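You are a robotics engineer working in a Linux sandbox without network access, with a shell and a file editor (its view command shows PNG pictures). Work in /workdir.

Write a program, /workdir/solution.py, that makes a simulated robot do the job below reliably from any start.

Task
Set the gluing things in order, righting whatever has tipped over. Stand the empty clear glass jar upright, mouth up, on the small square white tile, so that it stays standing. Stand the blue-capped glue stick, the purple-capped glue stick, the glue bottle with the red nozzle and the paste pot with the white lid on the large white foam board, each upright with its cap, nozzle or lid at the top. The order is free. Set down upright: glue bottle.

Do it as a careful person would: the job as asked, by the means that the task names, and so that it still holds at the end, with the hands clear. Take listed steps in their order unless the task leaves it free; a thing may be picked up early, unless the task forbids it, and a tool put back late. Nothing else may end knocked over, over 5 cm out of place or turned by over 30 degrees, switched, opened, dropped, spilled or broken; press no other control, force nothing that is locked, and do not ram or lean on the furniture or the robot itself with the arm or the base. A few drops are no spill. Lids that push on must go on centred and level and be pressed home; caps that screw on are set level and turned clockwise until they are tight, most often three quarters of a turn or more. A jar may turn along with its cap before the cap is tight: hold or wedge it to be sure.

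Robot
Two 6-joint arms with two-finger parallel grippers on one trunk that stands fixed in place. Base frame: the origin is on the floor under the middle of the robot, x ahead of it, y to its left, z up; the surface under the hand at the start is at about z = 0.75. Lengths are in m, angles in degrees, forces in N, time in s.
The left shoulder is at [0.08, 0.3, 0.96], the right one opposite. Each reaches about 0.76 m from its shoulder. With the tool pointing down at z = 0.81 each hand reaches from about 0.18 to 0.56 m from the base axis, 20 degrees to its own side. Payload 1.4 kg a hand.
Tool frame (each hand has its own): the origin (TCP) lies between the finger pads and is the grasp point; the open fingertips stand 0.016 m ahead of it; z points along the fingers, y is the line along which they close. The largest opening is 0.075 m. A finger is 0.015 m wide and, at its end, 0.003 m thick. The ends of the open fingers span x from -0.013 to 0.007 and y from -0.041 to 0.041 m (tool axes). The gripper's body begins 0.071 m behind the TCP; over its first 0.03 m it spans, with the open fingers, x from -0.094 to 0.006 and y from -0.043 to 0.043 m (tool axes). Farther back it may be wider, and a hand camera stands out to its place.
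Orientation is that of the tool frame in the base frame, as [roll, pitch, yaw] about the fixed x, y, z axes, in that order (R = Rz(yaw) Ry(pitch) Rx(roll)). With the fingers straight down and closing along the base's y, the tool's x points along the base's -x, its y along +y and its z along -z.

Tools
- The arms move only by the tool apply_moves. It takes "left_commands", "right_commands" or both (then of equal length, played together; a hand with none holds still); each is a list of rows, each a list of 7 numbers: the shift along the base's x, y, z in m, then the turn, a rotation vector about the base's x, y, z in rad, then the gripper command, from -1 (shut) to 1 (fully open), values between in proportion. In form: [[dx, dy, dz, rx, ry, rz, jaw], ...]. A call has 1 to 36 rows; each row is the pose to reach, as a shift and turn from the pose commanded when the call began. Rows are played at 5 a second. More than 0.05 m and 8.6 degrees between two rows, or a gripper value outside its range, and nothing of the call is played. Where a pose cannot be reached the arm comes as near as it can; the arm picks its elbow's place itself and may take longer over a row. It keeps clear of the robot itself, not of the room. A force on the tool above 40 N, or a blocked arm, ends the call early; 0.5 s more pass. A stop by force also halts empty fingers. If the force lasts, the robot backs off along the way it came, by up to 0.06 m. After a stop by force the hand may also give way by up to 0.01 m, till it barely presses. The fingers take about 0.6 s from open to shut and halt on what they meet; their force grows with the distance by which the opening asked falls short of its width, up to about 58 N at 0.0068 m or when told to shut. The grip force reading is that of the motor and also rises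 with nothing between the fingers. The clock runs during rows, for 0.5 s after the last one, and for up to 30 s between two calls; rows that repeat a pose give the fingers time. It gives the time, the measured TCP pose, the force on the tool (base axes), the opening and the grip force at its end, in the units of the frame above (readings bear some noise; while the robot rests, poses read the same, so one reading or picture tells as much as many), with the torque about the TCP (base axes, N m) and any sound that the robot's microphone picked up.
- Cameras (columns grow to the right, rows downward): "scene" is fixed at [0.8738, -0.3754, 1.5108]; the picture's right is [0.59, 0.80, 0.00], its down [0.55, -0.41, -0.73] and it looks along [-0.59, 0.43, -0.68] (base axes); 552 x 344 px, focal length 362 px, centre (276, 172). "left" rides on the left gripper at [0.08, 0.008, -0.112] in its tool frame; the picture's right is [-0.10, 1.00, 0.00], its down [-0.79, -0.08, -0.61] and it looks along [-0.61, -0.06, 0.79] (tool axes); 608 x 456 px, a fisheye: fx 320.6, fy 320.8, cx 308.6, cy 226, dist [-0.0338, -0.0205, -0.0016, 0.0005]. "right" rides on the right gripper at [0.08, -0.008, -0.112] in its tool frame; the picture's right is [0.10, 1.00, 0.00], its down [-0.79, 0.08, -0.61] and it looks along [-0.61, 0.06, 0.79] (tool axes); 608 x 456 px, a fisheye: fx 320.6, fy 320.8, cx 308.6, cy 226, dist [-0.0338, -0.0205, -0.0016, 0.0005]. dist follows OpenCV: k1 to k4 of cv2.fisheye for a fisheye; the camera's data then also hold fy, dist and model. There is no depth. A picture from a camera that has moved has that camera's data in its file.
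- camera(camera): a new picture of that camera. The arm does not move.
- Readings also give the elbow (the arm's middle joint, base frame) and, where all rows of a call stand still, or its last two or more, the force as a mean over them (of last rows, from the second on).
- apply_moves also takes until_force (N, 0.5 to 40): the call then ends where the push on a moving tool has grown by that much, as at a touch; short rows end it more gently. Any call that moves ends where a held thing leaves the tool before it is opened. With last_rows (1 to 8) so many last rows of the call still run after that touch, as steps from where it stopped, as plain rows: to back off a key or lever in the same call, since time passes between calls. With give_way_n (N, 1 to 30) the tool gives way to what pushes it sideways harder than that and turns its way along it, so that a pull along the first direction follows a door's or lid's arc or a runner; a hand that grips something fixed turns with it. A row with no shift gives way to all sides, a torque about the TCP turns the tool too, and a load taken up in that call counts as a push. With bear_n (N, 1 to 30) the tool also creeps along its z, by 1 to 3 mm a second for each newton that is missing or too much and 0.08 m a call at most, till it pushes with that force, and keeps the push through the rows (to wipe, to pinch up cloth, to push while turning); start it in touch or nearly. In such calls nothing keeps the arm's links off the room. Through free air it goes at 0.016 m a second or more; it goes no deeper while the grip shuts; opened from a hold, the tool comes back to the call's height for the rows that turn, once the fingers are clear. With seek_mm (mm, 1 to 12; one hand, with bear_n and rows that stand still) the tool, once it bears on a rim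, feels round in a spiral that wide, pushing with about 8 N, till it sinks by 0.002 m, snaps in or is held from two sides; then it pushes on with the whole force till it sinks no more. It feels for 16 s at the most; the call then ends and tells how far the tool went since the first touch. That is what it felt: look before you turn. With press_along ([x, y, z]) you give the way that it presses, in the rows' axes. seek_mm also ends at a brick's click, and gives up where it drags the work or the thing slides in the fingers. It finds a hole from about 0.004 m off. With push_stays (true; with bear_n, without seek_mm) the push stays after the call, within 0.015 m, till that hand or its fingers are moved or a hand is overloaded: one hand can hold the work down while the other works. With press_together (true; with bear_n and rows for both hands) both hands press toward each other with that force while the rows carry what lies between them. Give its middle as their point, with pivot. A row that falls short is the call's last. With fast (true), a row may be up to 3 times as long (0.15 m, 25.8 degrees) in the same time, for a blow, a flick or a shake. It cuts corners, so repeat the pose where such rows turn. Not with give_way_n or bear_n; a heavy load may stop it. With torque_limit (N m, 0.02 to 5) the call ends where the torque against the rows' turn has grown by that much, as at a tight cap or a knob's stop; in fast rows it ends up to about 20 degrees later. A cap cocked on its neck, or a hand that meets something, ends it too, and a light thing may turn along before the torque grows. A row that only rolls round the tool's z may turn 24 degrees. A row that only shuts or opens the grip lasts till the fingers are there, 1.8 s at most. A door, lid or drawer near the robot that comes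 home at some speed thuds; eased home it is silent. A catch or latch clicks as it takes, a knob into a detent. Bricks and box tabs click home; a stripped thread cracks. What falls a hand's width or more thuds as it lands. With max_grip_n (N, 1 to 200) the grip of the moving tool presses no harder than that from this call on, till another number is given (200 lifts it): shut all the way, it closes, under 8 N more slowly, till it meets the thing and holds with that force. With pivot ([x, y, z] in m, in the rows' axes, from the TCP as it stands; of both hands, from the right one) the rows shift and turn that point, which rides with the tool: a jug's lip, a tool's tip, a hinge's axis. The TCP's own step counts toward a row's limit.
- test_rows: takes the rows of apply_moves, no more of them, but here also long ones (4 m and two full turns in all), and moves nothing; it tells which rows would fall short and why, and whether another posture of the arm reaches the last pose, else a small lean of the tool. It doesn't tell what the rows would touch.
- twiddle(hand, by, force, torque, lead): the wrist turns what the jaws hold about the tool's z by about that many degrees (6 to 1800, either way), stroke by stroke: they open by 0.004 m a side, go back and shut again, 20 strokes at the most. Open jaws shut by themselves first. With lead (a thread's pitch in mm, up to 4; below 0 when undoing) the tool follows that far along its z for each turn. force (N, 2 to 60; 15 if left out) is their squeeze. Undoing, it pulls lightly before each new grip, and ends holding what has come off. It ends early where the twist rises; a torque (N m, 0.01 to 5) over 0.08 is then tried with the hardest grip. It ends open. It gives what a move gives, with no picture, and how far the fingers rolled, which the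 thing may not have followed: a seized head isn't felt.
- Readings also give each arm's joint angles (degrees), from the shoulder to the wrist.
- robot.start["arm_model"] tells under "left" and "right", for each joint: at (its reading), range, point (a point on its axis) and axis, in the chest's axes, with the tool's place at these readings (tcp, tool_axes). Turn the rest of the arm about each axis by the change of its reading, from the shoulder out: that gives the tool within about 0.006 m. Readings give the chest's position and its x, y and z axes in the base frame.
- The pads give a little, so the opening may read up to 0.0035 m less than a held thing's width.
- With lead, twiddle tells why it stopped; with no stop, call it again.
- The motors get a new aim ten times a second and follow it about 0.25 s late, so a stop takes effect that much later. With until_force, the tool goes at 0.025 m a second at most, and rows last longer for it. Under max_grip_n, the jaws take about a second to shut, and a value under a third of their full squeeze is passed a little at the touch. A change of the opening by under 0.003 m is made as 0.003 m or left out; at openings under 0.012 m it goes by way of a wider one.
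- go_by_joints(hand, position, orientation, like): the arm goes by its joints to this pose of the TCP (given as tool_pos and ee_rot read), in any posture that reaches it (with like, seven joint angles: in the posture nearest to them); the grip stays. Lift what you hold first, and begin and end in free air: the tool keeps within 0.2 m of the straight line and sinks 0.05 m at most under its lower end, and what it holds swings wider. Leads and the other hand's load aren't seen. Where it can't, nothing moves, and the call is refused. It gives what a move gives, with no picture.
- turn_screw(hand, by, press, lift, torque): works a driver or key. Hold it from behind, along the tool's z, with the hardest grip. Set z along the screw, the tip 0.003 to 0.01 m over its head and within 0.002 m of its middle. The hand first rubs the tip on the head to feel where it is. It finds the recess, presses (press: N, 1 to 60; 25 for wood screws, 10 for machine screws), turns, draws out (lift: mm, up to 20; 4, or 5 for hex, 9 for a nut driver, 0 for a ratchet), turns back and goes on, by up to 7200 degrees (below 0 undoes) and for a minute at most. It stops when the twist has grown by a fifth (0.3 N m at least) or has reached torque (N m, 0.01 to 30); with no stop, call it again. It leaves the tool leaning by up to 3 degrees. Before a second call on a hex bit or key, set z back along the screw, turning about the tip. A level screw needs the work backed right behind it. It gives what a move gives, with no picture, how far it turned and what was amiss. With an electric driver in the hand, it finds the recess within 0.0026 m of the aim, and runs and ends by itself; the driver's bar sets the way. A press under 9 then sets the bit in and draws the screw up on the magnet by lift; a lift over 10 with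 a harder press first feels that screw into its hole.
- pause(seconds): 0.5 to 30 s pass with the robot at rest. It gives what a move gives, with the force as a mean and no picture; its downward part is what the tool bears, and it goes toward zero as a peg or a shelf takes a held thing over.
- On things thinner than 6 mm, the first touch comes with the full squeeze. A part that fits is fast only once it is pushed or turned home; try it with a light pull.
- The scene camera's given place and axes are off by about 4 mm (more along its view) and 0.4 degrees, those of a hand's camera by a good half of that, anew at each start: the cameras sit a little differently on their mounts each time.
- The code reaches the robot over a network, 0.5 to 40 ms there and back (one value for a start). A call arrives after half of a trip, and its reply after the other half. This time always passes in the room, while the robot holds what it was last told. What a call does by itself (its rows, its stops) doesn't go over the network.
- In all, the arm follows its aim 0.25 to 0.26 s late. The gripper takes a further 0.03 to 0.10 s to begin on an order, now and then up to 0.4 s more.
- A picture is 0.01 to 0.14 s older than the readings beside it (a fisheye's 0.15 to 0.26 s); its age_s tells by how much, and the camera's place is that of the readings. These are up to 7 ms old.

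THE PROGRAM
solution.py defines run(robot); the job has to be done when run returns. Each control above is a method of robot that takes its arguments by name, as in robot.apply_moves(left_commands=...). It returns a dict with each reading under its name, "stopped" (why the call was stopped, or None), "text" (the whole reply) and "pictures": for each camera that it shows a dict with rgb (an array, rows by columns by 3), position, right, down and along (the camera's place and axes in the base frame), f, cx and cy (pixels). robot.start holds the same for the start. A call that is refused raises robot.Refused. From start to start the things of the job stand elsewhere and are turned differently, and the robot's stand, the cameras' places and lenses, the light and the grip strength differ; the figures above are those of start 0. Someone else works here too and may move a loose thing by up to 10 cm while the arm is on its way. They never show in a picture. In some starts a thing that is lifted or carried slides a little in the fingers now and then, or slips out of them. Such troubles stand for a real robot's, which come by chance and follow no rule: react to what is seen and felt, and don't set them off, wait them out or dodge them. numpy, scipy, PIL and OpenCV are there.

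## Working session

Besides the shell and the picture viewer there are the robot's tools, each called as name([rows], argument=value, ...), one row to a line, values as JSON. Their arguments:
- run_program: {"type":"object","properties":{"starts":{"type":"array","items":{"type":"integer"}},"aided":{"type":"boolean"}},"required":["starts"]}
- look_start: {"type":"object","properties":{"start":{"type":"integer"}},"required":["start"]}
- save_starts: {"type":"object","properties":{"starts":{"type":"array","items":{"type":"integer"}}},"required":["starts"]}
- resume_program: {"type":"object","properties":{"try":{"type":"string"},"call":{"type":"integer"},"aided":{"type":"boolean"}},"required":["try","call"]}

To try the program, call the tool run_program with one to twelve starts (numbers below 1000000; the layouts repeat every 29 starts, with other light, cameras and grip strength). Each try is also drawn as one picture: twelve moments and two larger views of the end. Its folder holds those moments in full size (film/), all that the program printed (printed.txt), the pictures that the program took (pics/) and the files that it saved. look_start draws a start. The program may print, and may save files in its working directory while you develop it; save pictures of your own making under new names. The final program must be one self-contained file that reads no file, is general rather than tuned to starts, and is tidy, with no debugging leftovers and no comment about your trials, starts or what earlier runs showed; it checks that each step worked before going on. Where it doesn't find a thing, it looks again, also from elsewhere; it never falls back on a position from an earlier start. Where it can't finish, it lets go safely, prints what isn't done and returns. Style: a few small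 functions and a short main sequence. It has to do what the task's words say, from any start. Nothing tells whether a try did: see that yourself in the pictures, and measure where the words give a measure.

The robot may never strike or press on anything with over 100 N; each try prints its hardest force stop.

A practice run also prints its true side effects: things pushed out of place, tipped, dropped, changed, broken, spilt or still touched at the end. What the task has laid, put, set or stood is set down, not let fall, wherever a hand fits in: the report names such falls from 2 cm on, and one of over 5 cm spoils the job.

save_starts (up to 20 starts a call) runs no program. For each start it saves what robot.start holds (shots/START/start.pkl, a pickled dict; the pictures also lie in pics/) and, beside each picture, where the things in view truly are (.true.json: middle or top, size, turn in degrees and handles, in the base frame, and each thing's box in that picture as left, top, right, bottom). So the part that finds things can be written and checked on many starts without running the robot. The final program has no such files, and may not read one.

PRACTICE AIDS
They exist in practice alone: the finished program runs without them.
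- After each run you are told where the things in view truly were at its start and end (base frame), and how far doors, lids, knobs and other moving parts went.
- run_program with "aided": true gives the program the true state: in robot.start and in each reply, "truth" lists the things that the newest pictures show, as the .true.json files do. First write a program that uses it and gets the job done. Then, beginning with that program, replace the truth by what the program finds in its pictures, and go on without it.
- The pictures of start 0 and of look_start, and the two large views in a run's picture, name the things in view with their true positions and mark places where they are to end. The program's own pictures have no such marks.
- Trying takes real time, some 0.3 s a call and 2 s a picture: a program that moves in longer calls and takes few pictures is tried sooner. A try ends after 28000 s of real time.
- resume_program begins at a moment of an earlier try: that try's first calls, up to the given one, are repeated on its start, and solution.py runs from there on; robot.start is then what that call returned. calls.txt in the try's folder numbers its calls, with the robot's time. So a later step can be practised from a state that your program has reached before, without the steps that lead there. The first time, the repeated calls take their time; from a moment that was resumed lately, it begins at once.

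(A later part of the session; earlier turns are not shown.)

View /workdir/view/c.png

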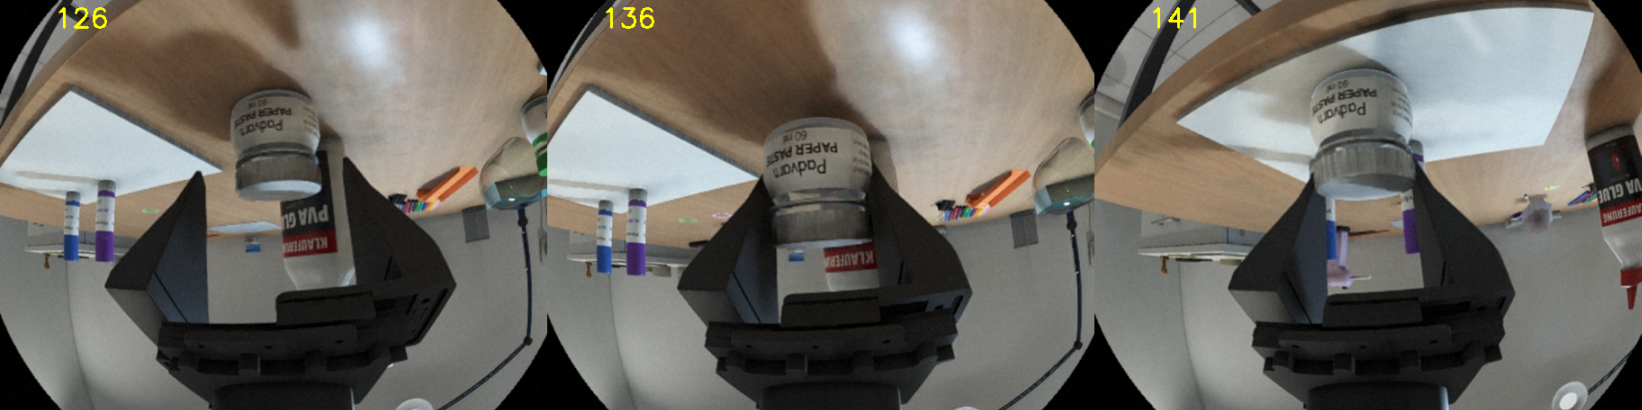

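```bash
cd /workdir/dev; ls; wc -l p*.py; cat p1_geometry.py
```

```text
all.py
build.sh
calls.py
carve.py
carve2.py
close.py
colour.py
common.py
core.py
edit.py
errmodel.py
fric.py
fric2.py
kin.py
lay.py
look.py
mock.py
old
p1_geometry.py
p2_vision.py
p3_plan.py
p4_find.py
p5_job.py
perview.pkl
pics.py
posefit.py
rep.py
replay.py
rscore.py
selfcal.py
sets.py
shapes.py
slides.py
story.py
t1.py
t2.py
t3.py
t4.py
t5.py
tail.py
tcal.py
tclose.py
tfind.py
tjar.py
tlens.py
tmaps.py
tmodel.py
tmodel2.py
tmouth.py
tper.py
tplan.py
tracer.py
tscore.py
tsearch.py
tsight.py
tsupp.py
ttips.py
tzoom.py
vcase.py
vclose.py
  319 p1_geometry.py
  243 p2_vision.py
  213 p3_plan.py
  105 p4_find.py
  251 p5_job.py
    6 pics.py
   45 posefit.py
 1182 total
"""Stand the glass jar on the tile and the four glue things on the foam board.

A pose is (x, y, z, heading, tilt, lean): the frame is turned by tilt about y, by lean about x,
then by heading about z. A thing's origin is the middle of its foot, so tilt 0 is upright.
A hand that points straight down has tilt pi.
"""
from collections import namedtuple

import cv2
import numpy as np
from scipy.ndimage import map_coordinates
from scipy.spatial.transform import Rotation

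TABLE = 0.75
UP = np.array([0.0, 0.0, 1.0])
DEG = np.pi / 180
RNG = np.random.default_rng(0)


class Trouble(Exception):
    """A step did not work as planned."""


# ---------------------------------------------------------------- things

# A part is a frustum about the thing's z. `rims` tells which of its ends show as edges.
Part = namedtuple("Part", "low high foot head colour rims flat power", defaults=((1, 1), 1, 2))
SHAPES = {
    "board": [Part(0.005, 0.005, 0.12, 0.12, "white", flat=0.17 / 0.24, power=60)],
    "tile": [Part(0.006, 0.006, 0.035, 0.035, "white", power=60)],
    "bottle": [Part(0.134, 0.148, 0.014, 0.014, "red"),
               Part(0.150, 0.175, 0.006, 0.003, "red", (0, 1)),
               Part(0.098, 0.134, 0.033, 0.014, "solid", (0, 0), 0.72, 2.4),
               Part(0.002, 0.098, 0.033, 0.033, "solid", (1, 0), 0.64, 3)],
    "blue stick": [Part(0.054, 0.083, 0.010, 0.010, "blue"),
                   Part(0.0, 0.054, 0.010, 0.010, "solid", (1, 0))],
    "purple stick": [Part(0.054, 0.083, 0.010, 0.010, "purple"),
                     Part(0.0, 0.054, 0.010, 0.010, "solid", (1, 0))],
    "paint pot": [Part(0.041, 0.053, 0.024, 0.024, "green"),
                  Part(0.001, 0.037, 0.026, 0.026, "solid", (1, 0))],
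    "paste pot": [Part(0.053, 0.053, 0.024, 0.024, "white"),
                  Part(0.041, 0.053, 0.024, 0.024, "solid", (0, 0)),
                  Part(0.001, 0.037, 0.026, 0.026, "solid", (1, 0))],
    "jar": [Part(0.001, 0.073, 0.033, 0.033, "glass", (1, 0)),
            Part(0.075, 0.088, 0.030, 0.030, "glass", (0, 1))],
}
SUPPORTS = ("board", "tile")

# Where a thing goes, and how it may be gripped when upright and when lying. A grip tells the
# distance from the foot, how far the axis lies beyond the TCP, and the width between the fingers.
Grip = namedtuple("Grip", "height depth width")
Job = namedtuple("Job", "support spot upright lying")
JOBS = {
    "blue stick": Job("board", (0.035, -0.075), [Grip(0.043, 0, 0.020)], [Grip(0.045, 0.012, 0.020)]),
    "purple stick": Job("board", (0.035, -0.005), [Grip(0.043, 0, 0.020)], [Grip(0.045, 0.012, 0.020)]),
    "paste pot": Job("board", (-0.035, -0.01), [Grip(0.028, 0, 0.052)], [Grip(0.028, 0, 0.052)]),
    "bottle": Job("board", (0.0, 0.07), [Grip(0.150, 0, 0.028)], [Grip(0.075, 0.006, 0.066)]),
    "jar": Job("tile", (0, 0), [Grip(0.055, 0, 0.066)],
               [Grip(0.05, 0, 0.066), Grip(0.04, 0.008, 0.066), Grip(0.02, 0.005, 0.066)]),
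}


def unit(v):
    return v / (np.linalg.norm(v, axis=-1, keepdims=True) + 1e-12)


def dot(a, b):
    return (a * b).sum(-1)


def wrap(angle):
    return (angle + np.pi) % (2 * np.pi) - np.pi


def grid(*values):
    """All combinations of the values, one a row."""
    return np.stack(np.meshgrid(*values, indexing="ij"), -1).reshape(-1, len(values)).astype(float)


def poses_at(places, headings=0.0, tilts=0.0, leans=0.0):
    """The poses at each of the places with each combination of the angles."""
    places, angles = np.atleast_2d(places), grid(headings, tilts, leans)
    return np.c_[np.repeat(places, len(angles), 0), np.tile(angles, (len(places), 1))]


def frame(pose):
    """The axes of poses, as matrix columns."""
    angles = np.moveaxis(pose[..., 3:], -1, 0)
    (ch, ct, cl), (sh, st, sl) = np.cos(angles), np.sin(angles)
    rows = [ch * ct - sh * sl * st, -sh * cl, ch * st + sh * sl * ct,
            sh * ct + ch * sl * st, ch * cl, sh * st - ch * sl * ct, -cl * st, sl, cl * ct]
    return np.stack(rows, -1).reshape(pose.shape[:-1] + (3, 3))


def to_world(pose, points):
    return pose[..., None, :3] + points @ frame(pose).swapaxes(-1, -2)


def shifted(pose, along=0.0, up=0.0):
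    """Poses moved along their own z and upward."""
    moved = np.array(pose)
    moved[..., :3] += along * frame(pose)[..., 2] + up * UP
    return moved


def middle(pose):
    """About the middle of a thing."""
    return shifted(pose, 0.044)[:3]


def carried(pose, old, new):
    """Where a pose goes that rides on a frame of the same heading and lean as this moves from old to new."""
    place = new[:3] + frame(new) @ frame(old).T @ (pose[:3] - old[:3])
    return np.r_[place, pose[3:] + wrap(new[3:] - old[3:])]


def stride(steps):
    """The length of changes of pose, a radian counting as 0.35 m."""
    return np.linalg.norm(steps * [1, 1, 1, 0.35, 0.35, 0.35], axis=-1)


def is_upright(pose):
    return np.cos(pose[4]) > 0.9


def lying_height(name):
    return max(part.foot * part.flat for part in SHAPES[name])


def distance_to(name, pose, points):
    """Signed distance from points to a thing, each part taken as round."""
    local = (points - pose[:3]) @ frame(pose)
    radial, z, nearest = np.hypot(local[..., 0], local[..., 1]), local[..., 2], np.inf
    for part in SHAPES[name]:
        out = radial - np.interp(z, [part.low, part.high], [part.foot, part.head])
        over = np.maximum(part.low - z, z - part.high)
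        gap = np.hypot(out.clip(0), over.clip(0)) + np.maximum(out, over).clip(None, 0)
        nearest = np.minimum(nearest, gap)
    return nearest


def ring(part, end, angles):
    """Points on a part's foot (end 0) or head (end 1)."""
    c, s = np.cos(angles), np.sin(angles)
    radius = (part.foot, part.head)[end] * (abs(c) ** part.power + abs(s) ** part.power) ** (-1 / part.power)
    return np.stack([radius * c * part.flat, radius * s, 0 * c + (part.low, part.high)[end]], -1)


def rims(part):
    angles = np.linspace(0, 2 * np.pi, 96 if part.power > 9 else 16, endpoint=False)
    return np.vstack([ring(part, end, angles) for end in (0, 1)])


def skin(name):
    """A few points on a thing's surface, in its own frame."""
    return np.vstack([rims(part) for part in SHAPES[name]])


# ---------------------------------------------------------------- arms

UPPER_ARM, FOREARM = 0.264, 0.2522
FRICTION = np.array([0.2, 0.5, 0.35, 0.25, 0.38, 0.28]) * DEG       # how far each joint trails its command
CAMERA = np.array([0.08, 0.0, -0.112])
FINGERTIPS = np.array([[0.0057, -0.0395, 0.016], [0.0057, 0.0395, 0.016]])
# The open hand as balls (x, y, z, radius) in the tool frame.
FINGER = np.array([[2, 39.5, 12, 5], [-8, 39.5, 12, 5], [0, 42, -3, 7], [-16, 42, -3, 7],
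                   [-2, 46, -20, 9], [-26, 46, -20, 9], [-4, 50, -40, 12], [-26, 50, -40, 12],
                   [-48, 50, -44, 12], [-4, 50, -60, 12], [-32, 50, -60, 12], [-60, 50, -58, 12],
                   [-86, 50, -58, 12]]) / 1000
PALM = np.vstack([grid([-12, -44, -76], [-25, 0, 25], [-72], [17]),
                  grid([-44], [0], [-100, -133, -166], [35]),
                  grid([5, 30, 55], [0], [-115], [12]), [[88, 0, -120, 24]]]) / 1000
HAND = np.vstack([PALM, FINGER, FINGER * [1, -1, 1, 1]])


def linkage(sign, tcp, axes):
    """The six joints' places and axes at tool poses, and the angle left to the nearest limit."""
    tool_x, tool_z = axes[..., 0], axes[..., 2]
    wrist = tcp - 0.0436 * tool_x - 0.1665 * tool_z
    base = np.array([0.06, 0.3 * sign, 0.96]) + 0 * wrist
    out = unit((wrist - base) * [1, 1, 0])
    across = np.cross(UP, out)
    link = unit(tool_z - dot(tool_z, across)[..., None] * across)
    hinge = np.cross(link, across)
    shoulder, knuckle = base + 0.02 * out, wrist - 0.074 * link
    span = knuckle - shoulder
    cosine = (dot(span, span) - UPPER_ARM ** 2 - FOREARM ** 2) / (2 * UPPER_ARM * FOREARM)
    bend = np.arccos(cosine.clip(-1, 1))
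    lean = (np.arctan2(dot(span, out), span[..., 2])
            - np.arctan2(FOREARM * np.sin(bend), UPPER_ARM + FOREARM * np.cos(bend)))
    elbow = shoulder + UPPER_ARM * (np.sin(lean)[..., None] * out + np.cos(lean)[..., None] * UP)
    nod = wrap(np.arctan2(dot(link, out), link[..., 2]) - lean - bend - 13.8 * DEG)
    swing = np.arcsin(dot(tool_z, across).clip(-1, 1))
    roll = np.arccos(dot(hinge, -tool_x).clip(-1, 1))
    slack = np.min([bend - 15 * DEG, 155 * DEG - bend, lean + 60 * DEG, 88 * DEG - abs(nod),
                    75 * DEG - abs(swing), 118 * DEG - roll, out[..., 0] + 0.1], axis=0)
    places = np.stack([base, shoulder, elbow, knuckle, wrist, wrist], -2)
    return places, np.stack([UP + 0 * out, across, across, across, hinge, tool_z], -2), slack


def joint_slopes(sign, tcp, axes, point):
    """How a point on the tool shifts, and the tool turns, with each joint (a column each)."""
    places, joint_axes, _ = linkage(sign, tcp, axes)
    return np.c_[np.cross(joint_axes, point - places), joint_axes].T


def change(old, new):
    """The shift and the turn from one (place, axes) to another."""
    return np.r_[new[0] - old[0], Rotation.from_matrix(new[1] @ old[1].T).as_rotvec()]


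def changed(tool, step):
    return tool[0] + step[:3], Rotation.from_rotvec(step[3:]).as_matrix() @ tool[1]


def arm_balls(sign, poses):
    """Centres and radii of balls that cover hand, wrist and forearm."""
    places, axes, _ = linkage(sign, poses[..., :3], frame(poses))
    elbow, knuckle, wrist = places[..., 2, :], places[..., 3, :], places[..., 4, :]
    links = [wrist + 0.045 * axes[..., 4, :]] + [knuckle + u * (elbow - knuckle) for u in (0, 0.2, 0.4, 0.6)]
    centres = np.concatenate([to_world(poses, HAND[:, :3]), np.stack(links, -2)], -2)
    return centres, np.r_[HAND[:, 3], [0.048] * len(links)]


class Arm:
    """One arm, moved in true poses.

    `offsets` holds what its joint readings are off by, `lead` how far each joint's command is ahead of it.
    """

    def __init__(self, robot, side):
        self.robot, self.side, self.sign = robot, side, 1 if side == "left" else -1
        self.offsets, self.lead, self.jaw = np.zeros(6), np.zeros(6), 1.0
        self.note(robot.start)
        self.camera = (robot.start["pictures"][side]["position"] - self.tool[0]) @ self.tool[1]

    def note(self, reply):
        axes = Rotation.from_euler("xyz", reply[self.side + "_ee_rot"], degrees=True).as_matrix()
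        self.tool = np.array(reply[self.side + "_tool_pos"]), axes
        self.opening = reply[self.side + "_opening"]

    def corrected(self, tcp, axes):
        """The tool's true place and axes for read ones."""
        places, joint_axes, _ = linkage(self.sign, tcp, axes)
        for place, axis, offset in zip(places[::-1], joint_axes[::-1], self.offsets[::-1]):
            turn = Rotation.from_rotvec(offset * axis).as_matrix()
            tcp, axes = place + turn @ (tcp - place), turn @ axes
        return tcp, axes

    def as_read(self, pose):
        """What the readings will say when the hand is truly at a pose."""
        tool = wanted = pose[:3], frame(pose)
        for _ in range(3):
            tool = changed(tool, change(self.corrected(*tool), wanted))
        return tool

    @property
    def pose(self):
        tcp, axes = self.corrected(*self.tool)
        heading, lean, tilt = Rotation.from_matrix(axes).as_euler("ZXY")
        return np.r_[tcp, heading, tilt % (2 * np.pi), lean]

    def play(self, steps, **options):
        rows = [[*map(float, step), self.jaw] for step in steps]
        try:
            reply = self.robot.apply_moves(**{self.side + "_commands": rows}, **options)
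        except self.robot.Refused as refusal:
            raise Trouble(refusal) from refusal
        self.note(reply)
        return reply["stopped"]

    def pass_through(self, poses, eagerness=3.0, **options):
        """One call with a row for each pose, each joint led by what friction holds it back."""
        tool, steps = self.tool, []
        commanded = changed(tool, joint_slopes(self.sign, *tool, tool[0]) @ self.lead)
        for pose in poses:
            last, tool = tool, self.as_read(pose)
            slopes = joint_slopes(self.sign, *tool, tool[0])
            turns = np.linalg.solve(slopes, change(last, tool))
            self.lead = (self.lead + eagerness * turns).clip(-FRICTION, FRICTION)
            steps.append(change(commanded, changed(tool, slopes @ self.lead)))
        stopped = self.play(steps, **options)
        self.lead = (self.lead + np.linalg.solve(slopes, change(self.tool, tool))).clip(-FRICTION, FRICTION)
        if stopped:
            raise Trouble(stopped)

    def follow(self, way, speed, **options):
        """Go along a row of poses, easing in and out."""
        covered = np.r_[0, np.cumsum(stride(np.diff(way, axis=0)))]
        count = int(7.5 * covered[-1] / speed) + 2
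        eased = covered[-1] * (1 - np.cos(np.linspace(0, np.pi, count + 1)[1:])) / 2
        poses = np.column_stack([np.interp(eased, covered, values) for values in way.T])
        for some in np.array_split(poses, (count + 35) // 36):
            self.pass_through(some, **options)

    def move(self, goal, speed=0.05, **options):
        self.follow(np.array([self.pose, goal]), speed, **options)

    def settle(self, goal, tolerance=0.0015):
        """Take out what is left between the hand and a pose."""
        for _ in range(5):
            shift, turn = change(self.tool, self.as_read(goal)).reshape(2, 3) @ self.tool[1]
            miss = np.linalg.norm([shift * [0.7, 1, 0.5], turn * 0.06])
            trace("settle", miss * 1e3)
            if miss > 0.02:
                raise Trouble("the hand fell short of its pose")
            if miss < tolerance:
                return
            self.pass_through([goal] * 3, eagerness=0.7)

    def set_jaw(self, value, **options):
        self.jaw = value
        self.play(np.zeros((5, 6)), **options)

    @property
    def holding(self):
        return self.jaw < 0 and self.opening > 0.008
```

```bash
cd /workdir/dev; cat p2_vision.py
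```

```text
# ---------------------------------------------------------------- pictures

COLOURS = ("white", "solid", "glass", "red", "purple", "blue", "green")
HUES = {"red": -1, "purple": 60, "blue": 133, "green": -142}
FIXED = 1e-5
PLACE_SPREAD = [0.1, 0.1, FIXED, 0.3, FIXED, FIXED]     # a thing at rest is free only in x, y and heading
EDGE = 1.5          # pixels on either side of an edge at which colours are compared


def ramp(value, low, high):
    return ((value - low) / (high - low)).clip(0, 1)


def colour_maps(rgb, table_pixels):
    """For each of COLOURS, how much each pixel looks like it. The table's wood sets the balance."""
    logs = np.log(cv2.GaussianBlur(rgb.astype(np.float32), (0, 0), 0.8) + 4)
    tones = np.dstack([logs[..., 0] - logs[..., 1], logs[..., 2] - logs[..., 1], logs[..., 1]])
    wood = tones[table_pixels]
    warmth = wood[:, 0] - wood[:, 1]
    wood = wood[(warmth > 0.2) & (warmth < 0.6) & (wood[:, 2] > 4.2)]
    red, blue, light = np.moveaxis(tones - np.median(wood, 0), -1, 0)
    pale, green = (blue - red) / 0.45, -(red + 0.8 * blue)
    chroma = np.hypot(red + 0.21, blue - 0.24)
    hue = np.arctan2(blue - 0.24, red + 0.21)
    not_wood = np.maximum(ramp(pale, 0.1, 0.9), ramp(abs(green), 0.12, 0.4))
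    maps = {"white": ramp(pale.clip(0, 1) + 1.5 * light.clip(-0.3, 0.5), 0, 1.6) * ramp(chroma, 0.6, 0.35),
            "solid": not_wood * (0.7 + 0.6 * ramp(light, 0.45, -0.25)),
            "glass": green.clip(-0.03, 0.1) / 0.07 - light.clip(-0.5, 0.4)}
    foreign = (abs(green - 0.04) > 0.16) | (abs(pale - 0.3) > 1.1) | (light < -1.1)
    maps["glass"][cv2.dilate(cv2.medianBlur(foreign.astype(np.uint8), 3), np.ones((5, 5))) > 0] = np.nan
    for name, angle in HUES.items():
        tinted = ramp(abs(wrap(hue - angle * DEG)), 38 * DEG, 20 * DEG) * ramp(chroma, 0.15, 0.65)
        maps[name] = cv2.dilate(tinted, cv2.getStructuringElement(cv2.MORPH_CROSS, (3, 3)))
    return np.stack([maps[name] for name in COLOURS]).astype(np.float32)


class View:
    """A picture, from an arm's camera or (arm None) from the scene camera."""

    def __init__(self, picture, arm, arms):
        self.arm, self.dist = arm, picture.get("dist")
        self.focal = np.array([picture["f"], picture.get("fy", picture["f"])])
        self.centre = np.array([picture["cx"], picture["cy"]])
        axes = Rotation.from_matrix(np.array([picture[k] for k in ("right", "down", "along")]).T)
        self.given = self.eye, self.axes = np.array(picture["position"]), axes.as_matrix()
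        self.tool = arm.tool if arm else None
        self.brightness = cv2.GaussianBlur(picture["rgb"].max(2), (0, 0), 0.7)
        self.robot = self.robot_mask(picture["rgb"].shape[:2], arms)
        spots = self.project(grid(np.arange(0.25, 0.8, 0.01), np.arange(-0.6, 0.6, 0.01), [TABLE]))
        spots = spots[((spots > 0) & (spots < self.robot.shape[::-1])).all(1)].astype(int)
        self.maps = colour_maps(picture["rgb"], (spots[:, 1], spots[:, 0]))
        self.place(np.zeros(6))

    def robot_mask(self, size, arms):
        """The pixels that show the robot itself or lie outside a fisheye's circle."""
        mask = np.zeros(size, np.uint8)
        if self.arm:
            mask[np.hypot(*(np.indices(size)[::-1] - self.centre[:, None, None])) > 308] = 1
            edge = np.array([[7, 0, 17], [7, 4, 17], [-13, 0, 17], [7, 25, -45], [7, 25, -71], [7, 0, -71],
                             [-35, 0, -20], [-97, 0, -47]]) / 1000 + [0, self.arm.opening / 2, 0]
            palm = grid([-0.097, 0.007], [-0.05, 0, 0.05], [-0.052, -0.1])
            for piece in (edge, edge * [1, -1, 1], palm):
                corners = self.project(self.tool[0] + piece @ self.tool[1].T).astype(np.int32)
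                cv2.fillConvexPoly(mask, cv2.convexHull(corners), 1)
            return cv2.dilate(mask, np.ones((11, 11)))
        for arm in arms:
            centres, radii = arm_balls(arm.sign, arm.pose)
            sizes = (radii + 0.01) * self.focal[0] / np.linalg.norm(centres - self.eye, axis=1)
            for (u, v), size in zip(self.project(centres).astype(int).tolist(), sizes):
                cv2.circle(mask, (u, v), int(size), 1, -1)
        return mask

    def place(self, error):
        """Put the camera where it truly was, given the arm's errors and its own shift and turn."""
        self.error, (eye, axes) = error, self.given
        if self.arm:
            tcp, tool_axes = self.arm.corrected(*self.tool)
            eye, axes = tcp + tool_axes @ self.arm.camera, tool_axes @ self.tool[1].T @ axes
            self.slopes = joint_slopes(self.arm.sign, *self.tool, eye)
        self.eye, self.axes = changed((eye, axes), error)

    def project(self, points):
        local = (points - self.eye) @ self.axes
        if self.dist is None:
            return local[..., :2] / local[..., 2:].clip(0.01) * self.focal + self.centre
        off_axis = np.hypot(local[..., 0], local[..., 1]) + 1e-9
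        angle = np.arctan2(off_axis, local[..., 2]).clip(0, 1.4)
        bent = angle * np.polyval([*self.dist[::-1], 1], angle ** 2)
        return local[..., :2] * (bent / off_axis)[..., None] * self.focal + self.centre

    def covering(self, things, but=None):
        """This view, from now on without the pixels that show the robot, these things or the supports' edges."""
        mask = np.zeros_like(self.robot)
        for name, pose in things.items():
            for part in SHAPES[name] if name not in ("jar", but) else ():
                corners = self.project(to_world(pose, rims(part))).round().astype(np.int32)
                if name in SUPPORTS:
                    cv2.polylines(mask, [corners], True, 1, 2)
                else:
                    cv2.fillConvexPoly(mask, cv2.convexHull(corners), 1)
        self.blind = np.where(cv2.dilate(mask, np.ones((5, 5))) | self.robot, np.float32("nan"), np.float32(0))
        return self

    def sample(self, colour, points):
        """A colour map's values at points in space; NaN where the picture doesn't show them."""
        pixels = self.project(points)
        return map_coordinates(self.maps[COLOURS.index(colour)] + self.blind, [pixels[..., 1], pixels[..., 0]],
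                               order=1, cval=np.nan)

    def shows(self, points):
        return np.isfinite(self.sample("white", points))


def outline(part, poses, eye, count=48):
    """A part's outline seen from the eye: points, outward directions, and the length each stands for.

    Hidden points have length 0; the inner half of a glass's mouth has a negative one.
    """
    count *= 2 if part.power > 9 else 1
    angles = (np.arange(count) + 0.5) * 2 * np.pi / count
    foot, head = ring(part, 0, angles), ring(part, 1, angles)
    along = (ring(part, 0, angles + 1e-3) - foot) * 2e3 * np.pi / count
    axes = frame(poses)
    eye = np.einsum("nji,nj->ni", axes, eye - poses[:, :3])[:, None]
    facing = dot(eye - foot, np.cross(along, head - foot + 1e-6 * UP)) > 0
    points, tangents, lengths = [], [], []
    skip = 2 if part.foot > 0.02 else 4
    for end, rim in enumerate((foot, head)):
        if part.rims[end]:
            shown = 1.0 * (facing != ((eye[..., 2] > part.high) if end else (eye[..., 2] < part.low)))
            if end and part.colour == "glass":
                shown = 2 * shown - 1
            if part.low == part.high:
                shown *= eye[..., 2] > part.high
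            points.append(rim[::skip] + 0 * eye)
            tangents.append(along[::skip] * skip + 0 * eye)
            lengths.append(shown[:, ::skip])
    turning = np.diff(facing.astype(int), prepend=facing[:, -1:])
    steps = int(np.ceil((part.high - part.low) * count / 0.3))
    for k in (turning.argmax(1), turning.argmin(1)) if steps else ():
        side = (head - foot)[k][:, None]
        points.append(foot[k][:, None] + (np.arange(steps)[:, None] + 0.5) / steps * side)
        tangents.append(np.repeat(side / steps, steps, 1))
        lengths.append(np.repeat(turning.any(1, keepdims=True), steps, 1))
    points, tangents, lengths = (np.concatenate(v, 1) for v in (points, tangents, lengths))
    outward = np.cross(tangents, unit(points - eye))
    lengths = lengths * np.linalg.norm(outward, axis=-1)
    outward = unit(outward) * np.sign(dot(outward, points - (part.low + part.high) / 2 * UP))[..., None]
    return to_world(poses, points), outward @ axes.swapaxes(1, 2), lengths


def find_edges(view, name, pose, reach):
    """Search `reach` pixels across a thing's outline for its edges.

    Each row tells that a point of the thing (3 numbers) should lie in a plane through the
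    camera (its normal in the camera's axes, 3 numbers), with what weight, and its part's number.
    """
    offsets = np.arange(-reach - EDGE, reach + EDGE + 0.1, 0.5)
    span, rows = int(4 * EDGE), []
    for number, part in enumerate(SHAPES[name]):
        points, outward, lengths = (v[0] for v in outline(part, pose[None], view.eye))
        pixel = np.linalg.norm(points - view.eye, axis=1, keepdims=True) / view.focal[0]
        across = view.sample(part.colour, points[:, None] + (outward * pixel)[:, None] * offsets[:, None])
        contrast = np.nan_to_num(across[:, :-span] - across[:, span:]) * np.sign(lengths)[:, None]
        at = offsets[:-span] + EDGE
        best = (contrast * (1 - 0.3 * (at / reach) ** 2)).argmax(1)
        strength = contrast[np.arange(len(best)), best]
        peak = (contrast - 0.6 * strength[:, None]).clip(0) * (abs(at - at[best, None]) <= 2)
        miss = (peak @ at / (peak.sum(1) + 1e-9))[:, None]
        weights = ramp(strength, 0.05, 0.4) * np.sqrt((abs(lengths) / pixel[:, 0] / 4).clip(0, 1))
        weights *= np.isfinite(across[:, len(offsets) // 2]) * (0.5 if part.colour == "solid" else 1)
        normals = (outward - unit(points - view.eye) * miss / view.focal[0]) @ view.axes
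        rows.append(np.c_[(points - pose[:3]) @ frame(pose), normals, weights, 0 * weights + number][weights > 0])
    return np.vstack(rows)


def edge_equations(view, edges, pose, reach, swell=np.zeros(4)):
    """Weighted rows: how each edge's miss changes with the camera's shift and turn (6 numbers), the
    thing's pose (6) and its parts' swell (4), and the miss itself in pixels. Stray edges count little."""
    points = to_world(pose, edges[:, :3])
    rays = points - view.eye
    push = edges[:, 3:6] @ view.axes.T * view.focal[0] / np.linalg.norm(rays, axis=1, keepdims=True)
    part = edges[:, 7:] == np.arange(4)
    miss, lever = dot(push, rays) + part @ swell, np.cross(points - pose[:3], push)
    hinges = np.c_[UP, frame(pose)[:, 1], [np.cos(pose[3]), np.sin(pose[3]), 0]]
    rows = np.c_[-push, np.cross(push, rays), push, lever @ hinges, part, miss]
    return rows * (edges[:, 6] / np.hypot(1, miss / max(reach / 5, 0.8)))[:, None]


def newton_step(slopes, misses, strayed, spread):
    """The change that best cuts the misses and keeps the unknowns within their spread."""
    return -np.linalg.solve(slopes.T @ slopes + np.diag(spread ** -2.0), slopes.T @ misses + strayed / spread ** 2)


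def camera_shift(views):
    """How far a hand's camera sits off its given place, from where its views show the open fingertips."""
    view, brightness = views[0], np.percentile([view.brightness for view in views], 75, axis=0)
    tcp, axes = view.arm.corrected(*view.tool)
    expected, tips = view.project(tcp + FINGERTIPS @ axes.T), []
    for left, top in expected.round().astype(int) - 16:
        window = brightness[top:top + 33, left:left + 33]
        dark = window <= np.percentile(window, [5, 70]).mean()
        dark[-1] = True
        pieces = cv2.connectedComponents(dark.astype(np.uint8))[1]
        rows, columns = np.nonzero(pieces == pieces[-1, 0])
        tips.append([left + columns[rows <= rows.min() + 3].mean(), top + rows.min()])
    slopes = [(view.project(tcp + (FINGERTIPS - step) @ axes.T) - expected).ravel() for step in np.eye(3) / 1000]
    return newton_step(1000 * np.transpose(slopes), (expected - tips).ravel(), np.zeros(3), np.full(3, 0.003))


def calibrate(views, arms, things, reaches, doubt=2.5 * DEG):
    """Fit the joints' offsets (off by about `doubt`), each view's own small error and the things' poses."""
    own = [[0.001] * 3 + [0.2 * DEG] * 3 if view.arm else [0.005] * 3 + [0.4 * DEG] * 3 for view in views]
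    spread = np.concatenate([[doubt] * 12, *own, PLACE_SPREAD * len(things)])
    first_thing = 12 + 6 * len(views)
    x = np.concatenate([arm.offsets for arm in arms] + [view.error for view in views] + list(things.values()))
    expected = np.r_[x[:12], np.zeros(6 * len(views)), x[first_thing:]]
    drift = np.zeros((6, len(x)))       # the offsets leave the TCP within some millimetres of its reading
    for i, arm in enumerate(arms):
        usual = np.array([0.42, 0.2 * arm.sign, 0.82, 0, np.pi, 0])
        drift[3 * i:, 6 * i:][:3, :6] = joint_slopes(arm.sign, usual[:3], frame(usual), usual[:3])[:3] / 0.004
    for view in views:
        view.place(view.error)
    for reach in reaches:
        found = [(i, k, name, find_edges(view.covering(things, but=name), name, things[name], reach))
                 for i, view in enumerate(views) for k, name in enumerate(things)]
        for _ in range(4):
            slopes, misses = [drift], [drift @ x]
            for i, k, name, edges in found:
                rows = 0.5 * edge_equations(views[i], edges, things[name], reach)
                slope = np.zeros((len(rows), len(x)))
                slope[:, 12 + 6 * i:][:, :6] = rows[:, :6]
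                slope[:, first_thing + 6 * k:][:, :6] = rows[:, 6:12]
                if views[i].arm:
                    slope[:, 6 * arms.index(views[i].arm):][:, :6] = rows[:, :6] @ views[i].slopes
                slopes.append(slope)
                misses.append(rows[:, -1])
            x = x + newton_step(np.vstack(slopes), np.concatenate(misses), x - expected, spread)
            arms[0].offsets, arms[1].offsets = x[:6], x[6:12]
            for view, error in zip(views, x[12:first_thing].reshape(-1, 6)):
                view.place(error)
            things.update(zip(things, x[first_thing:].reshape(-1, 6)))
```

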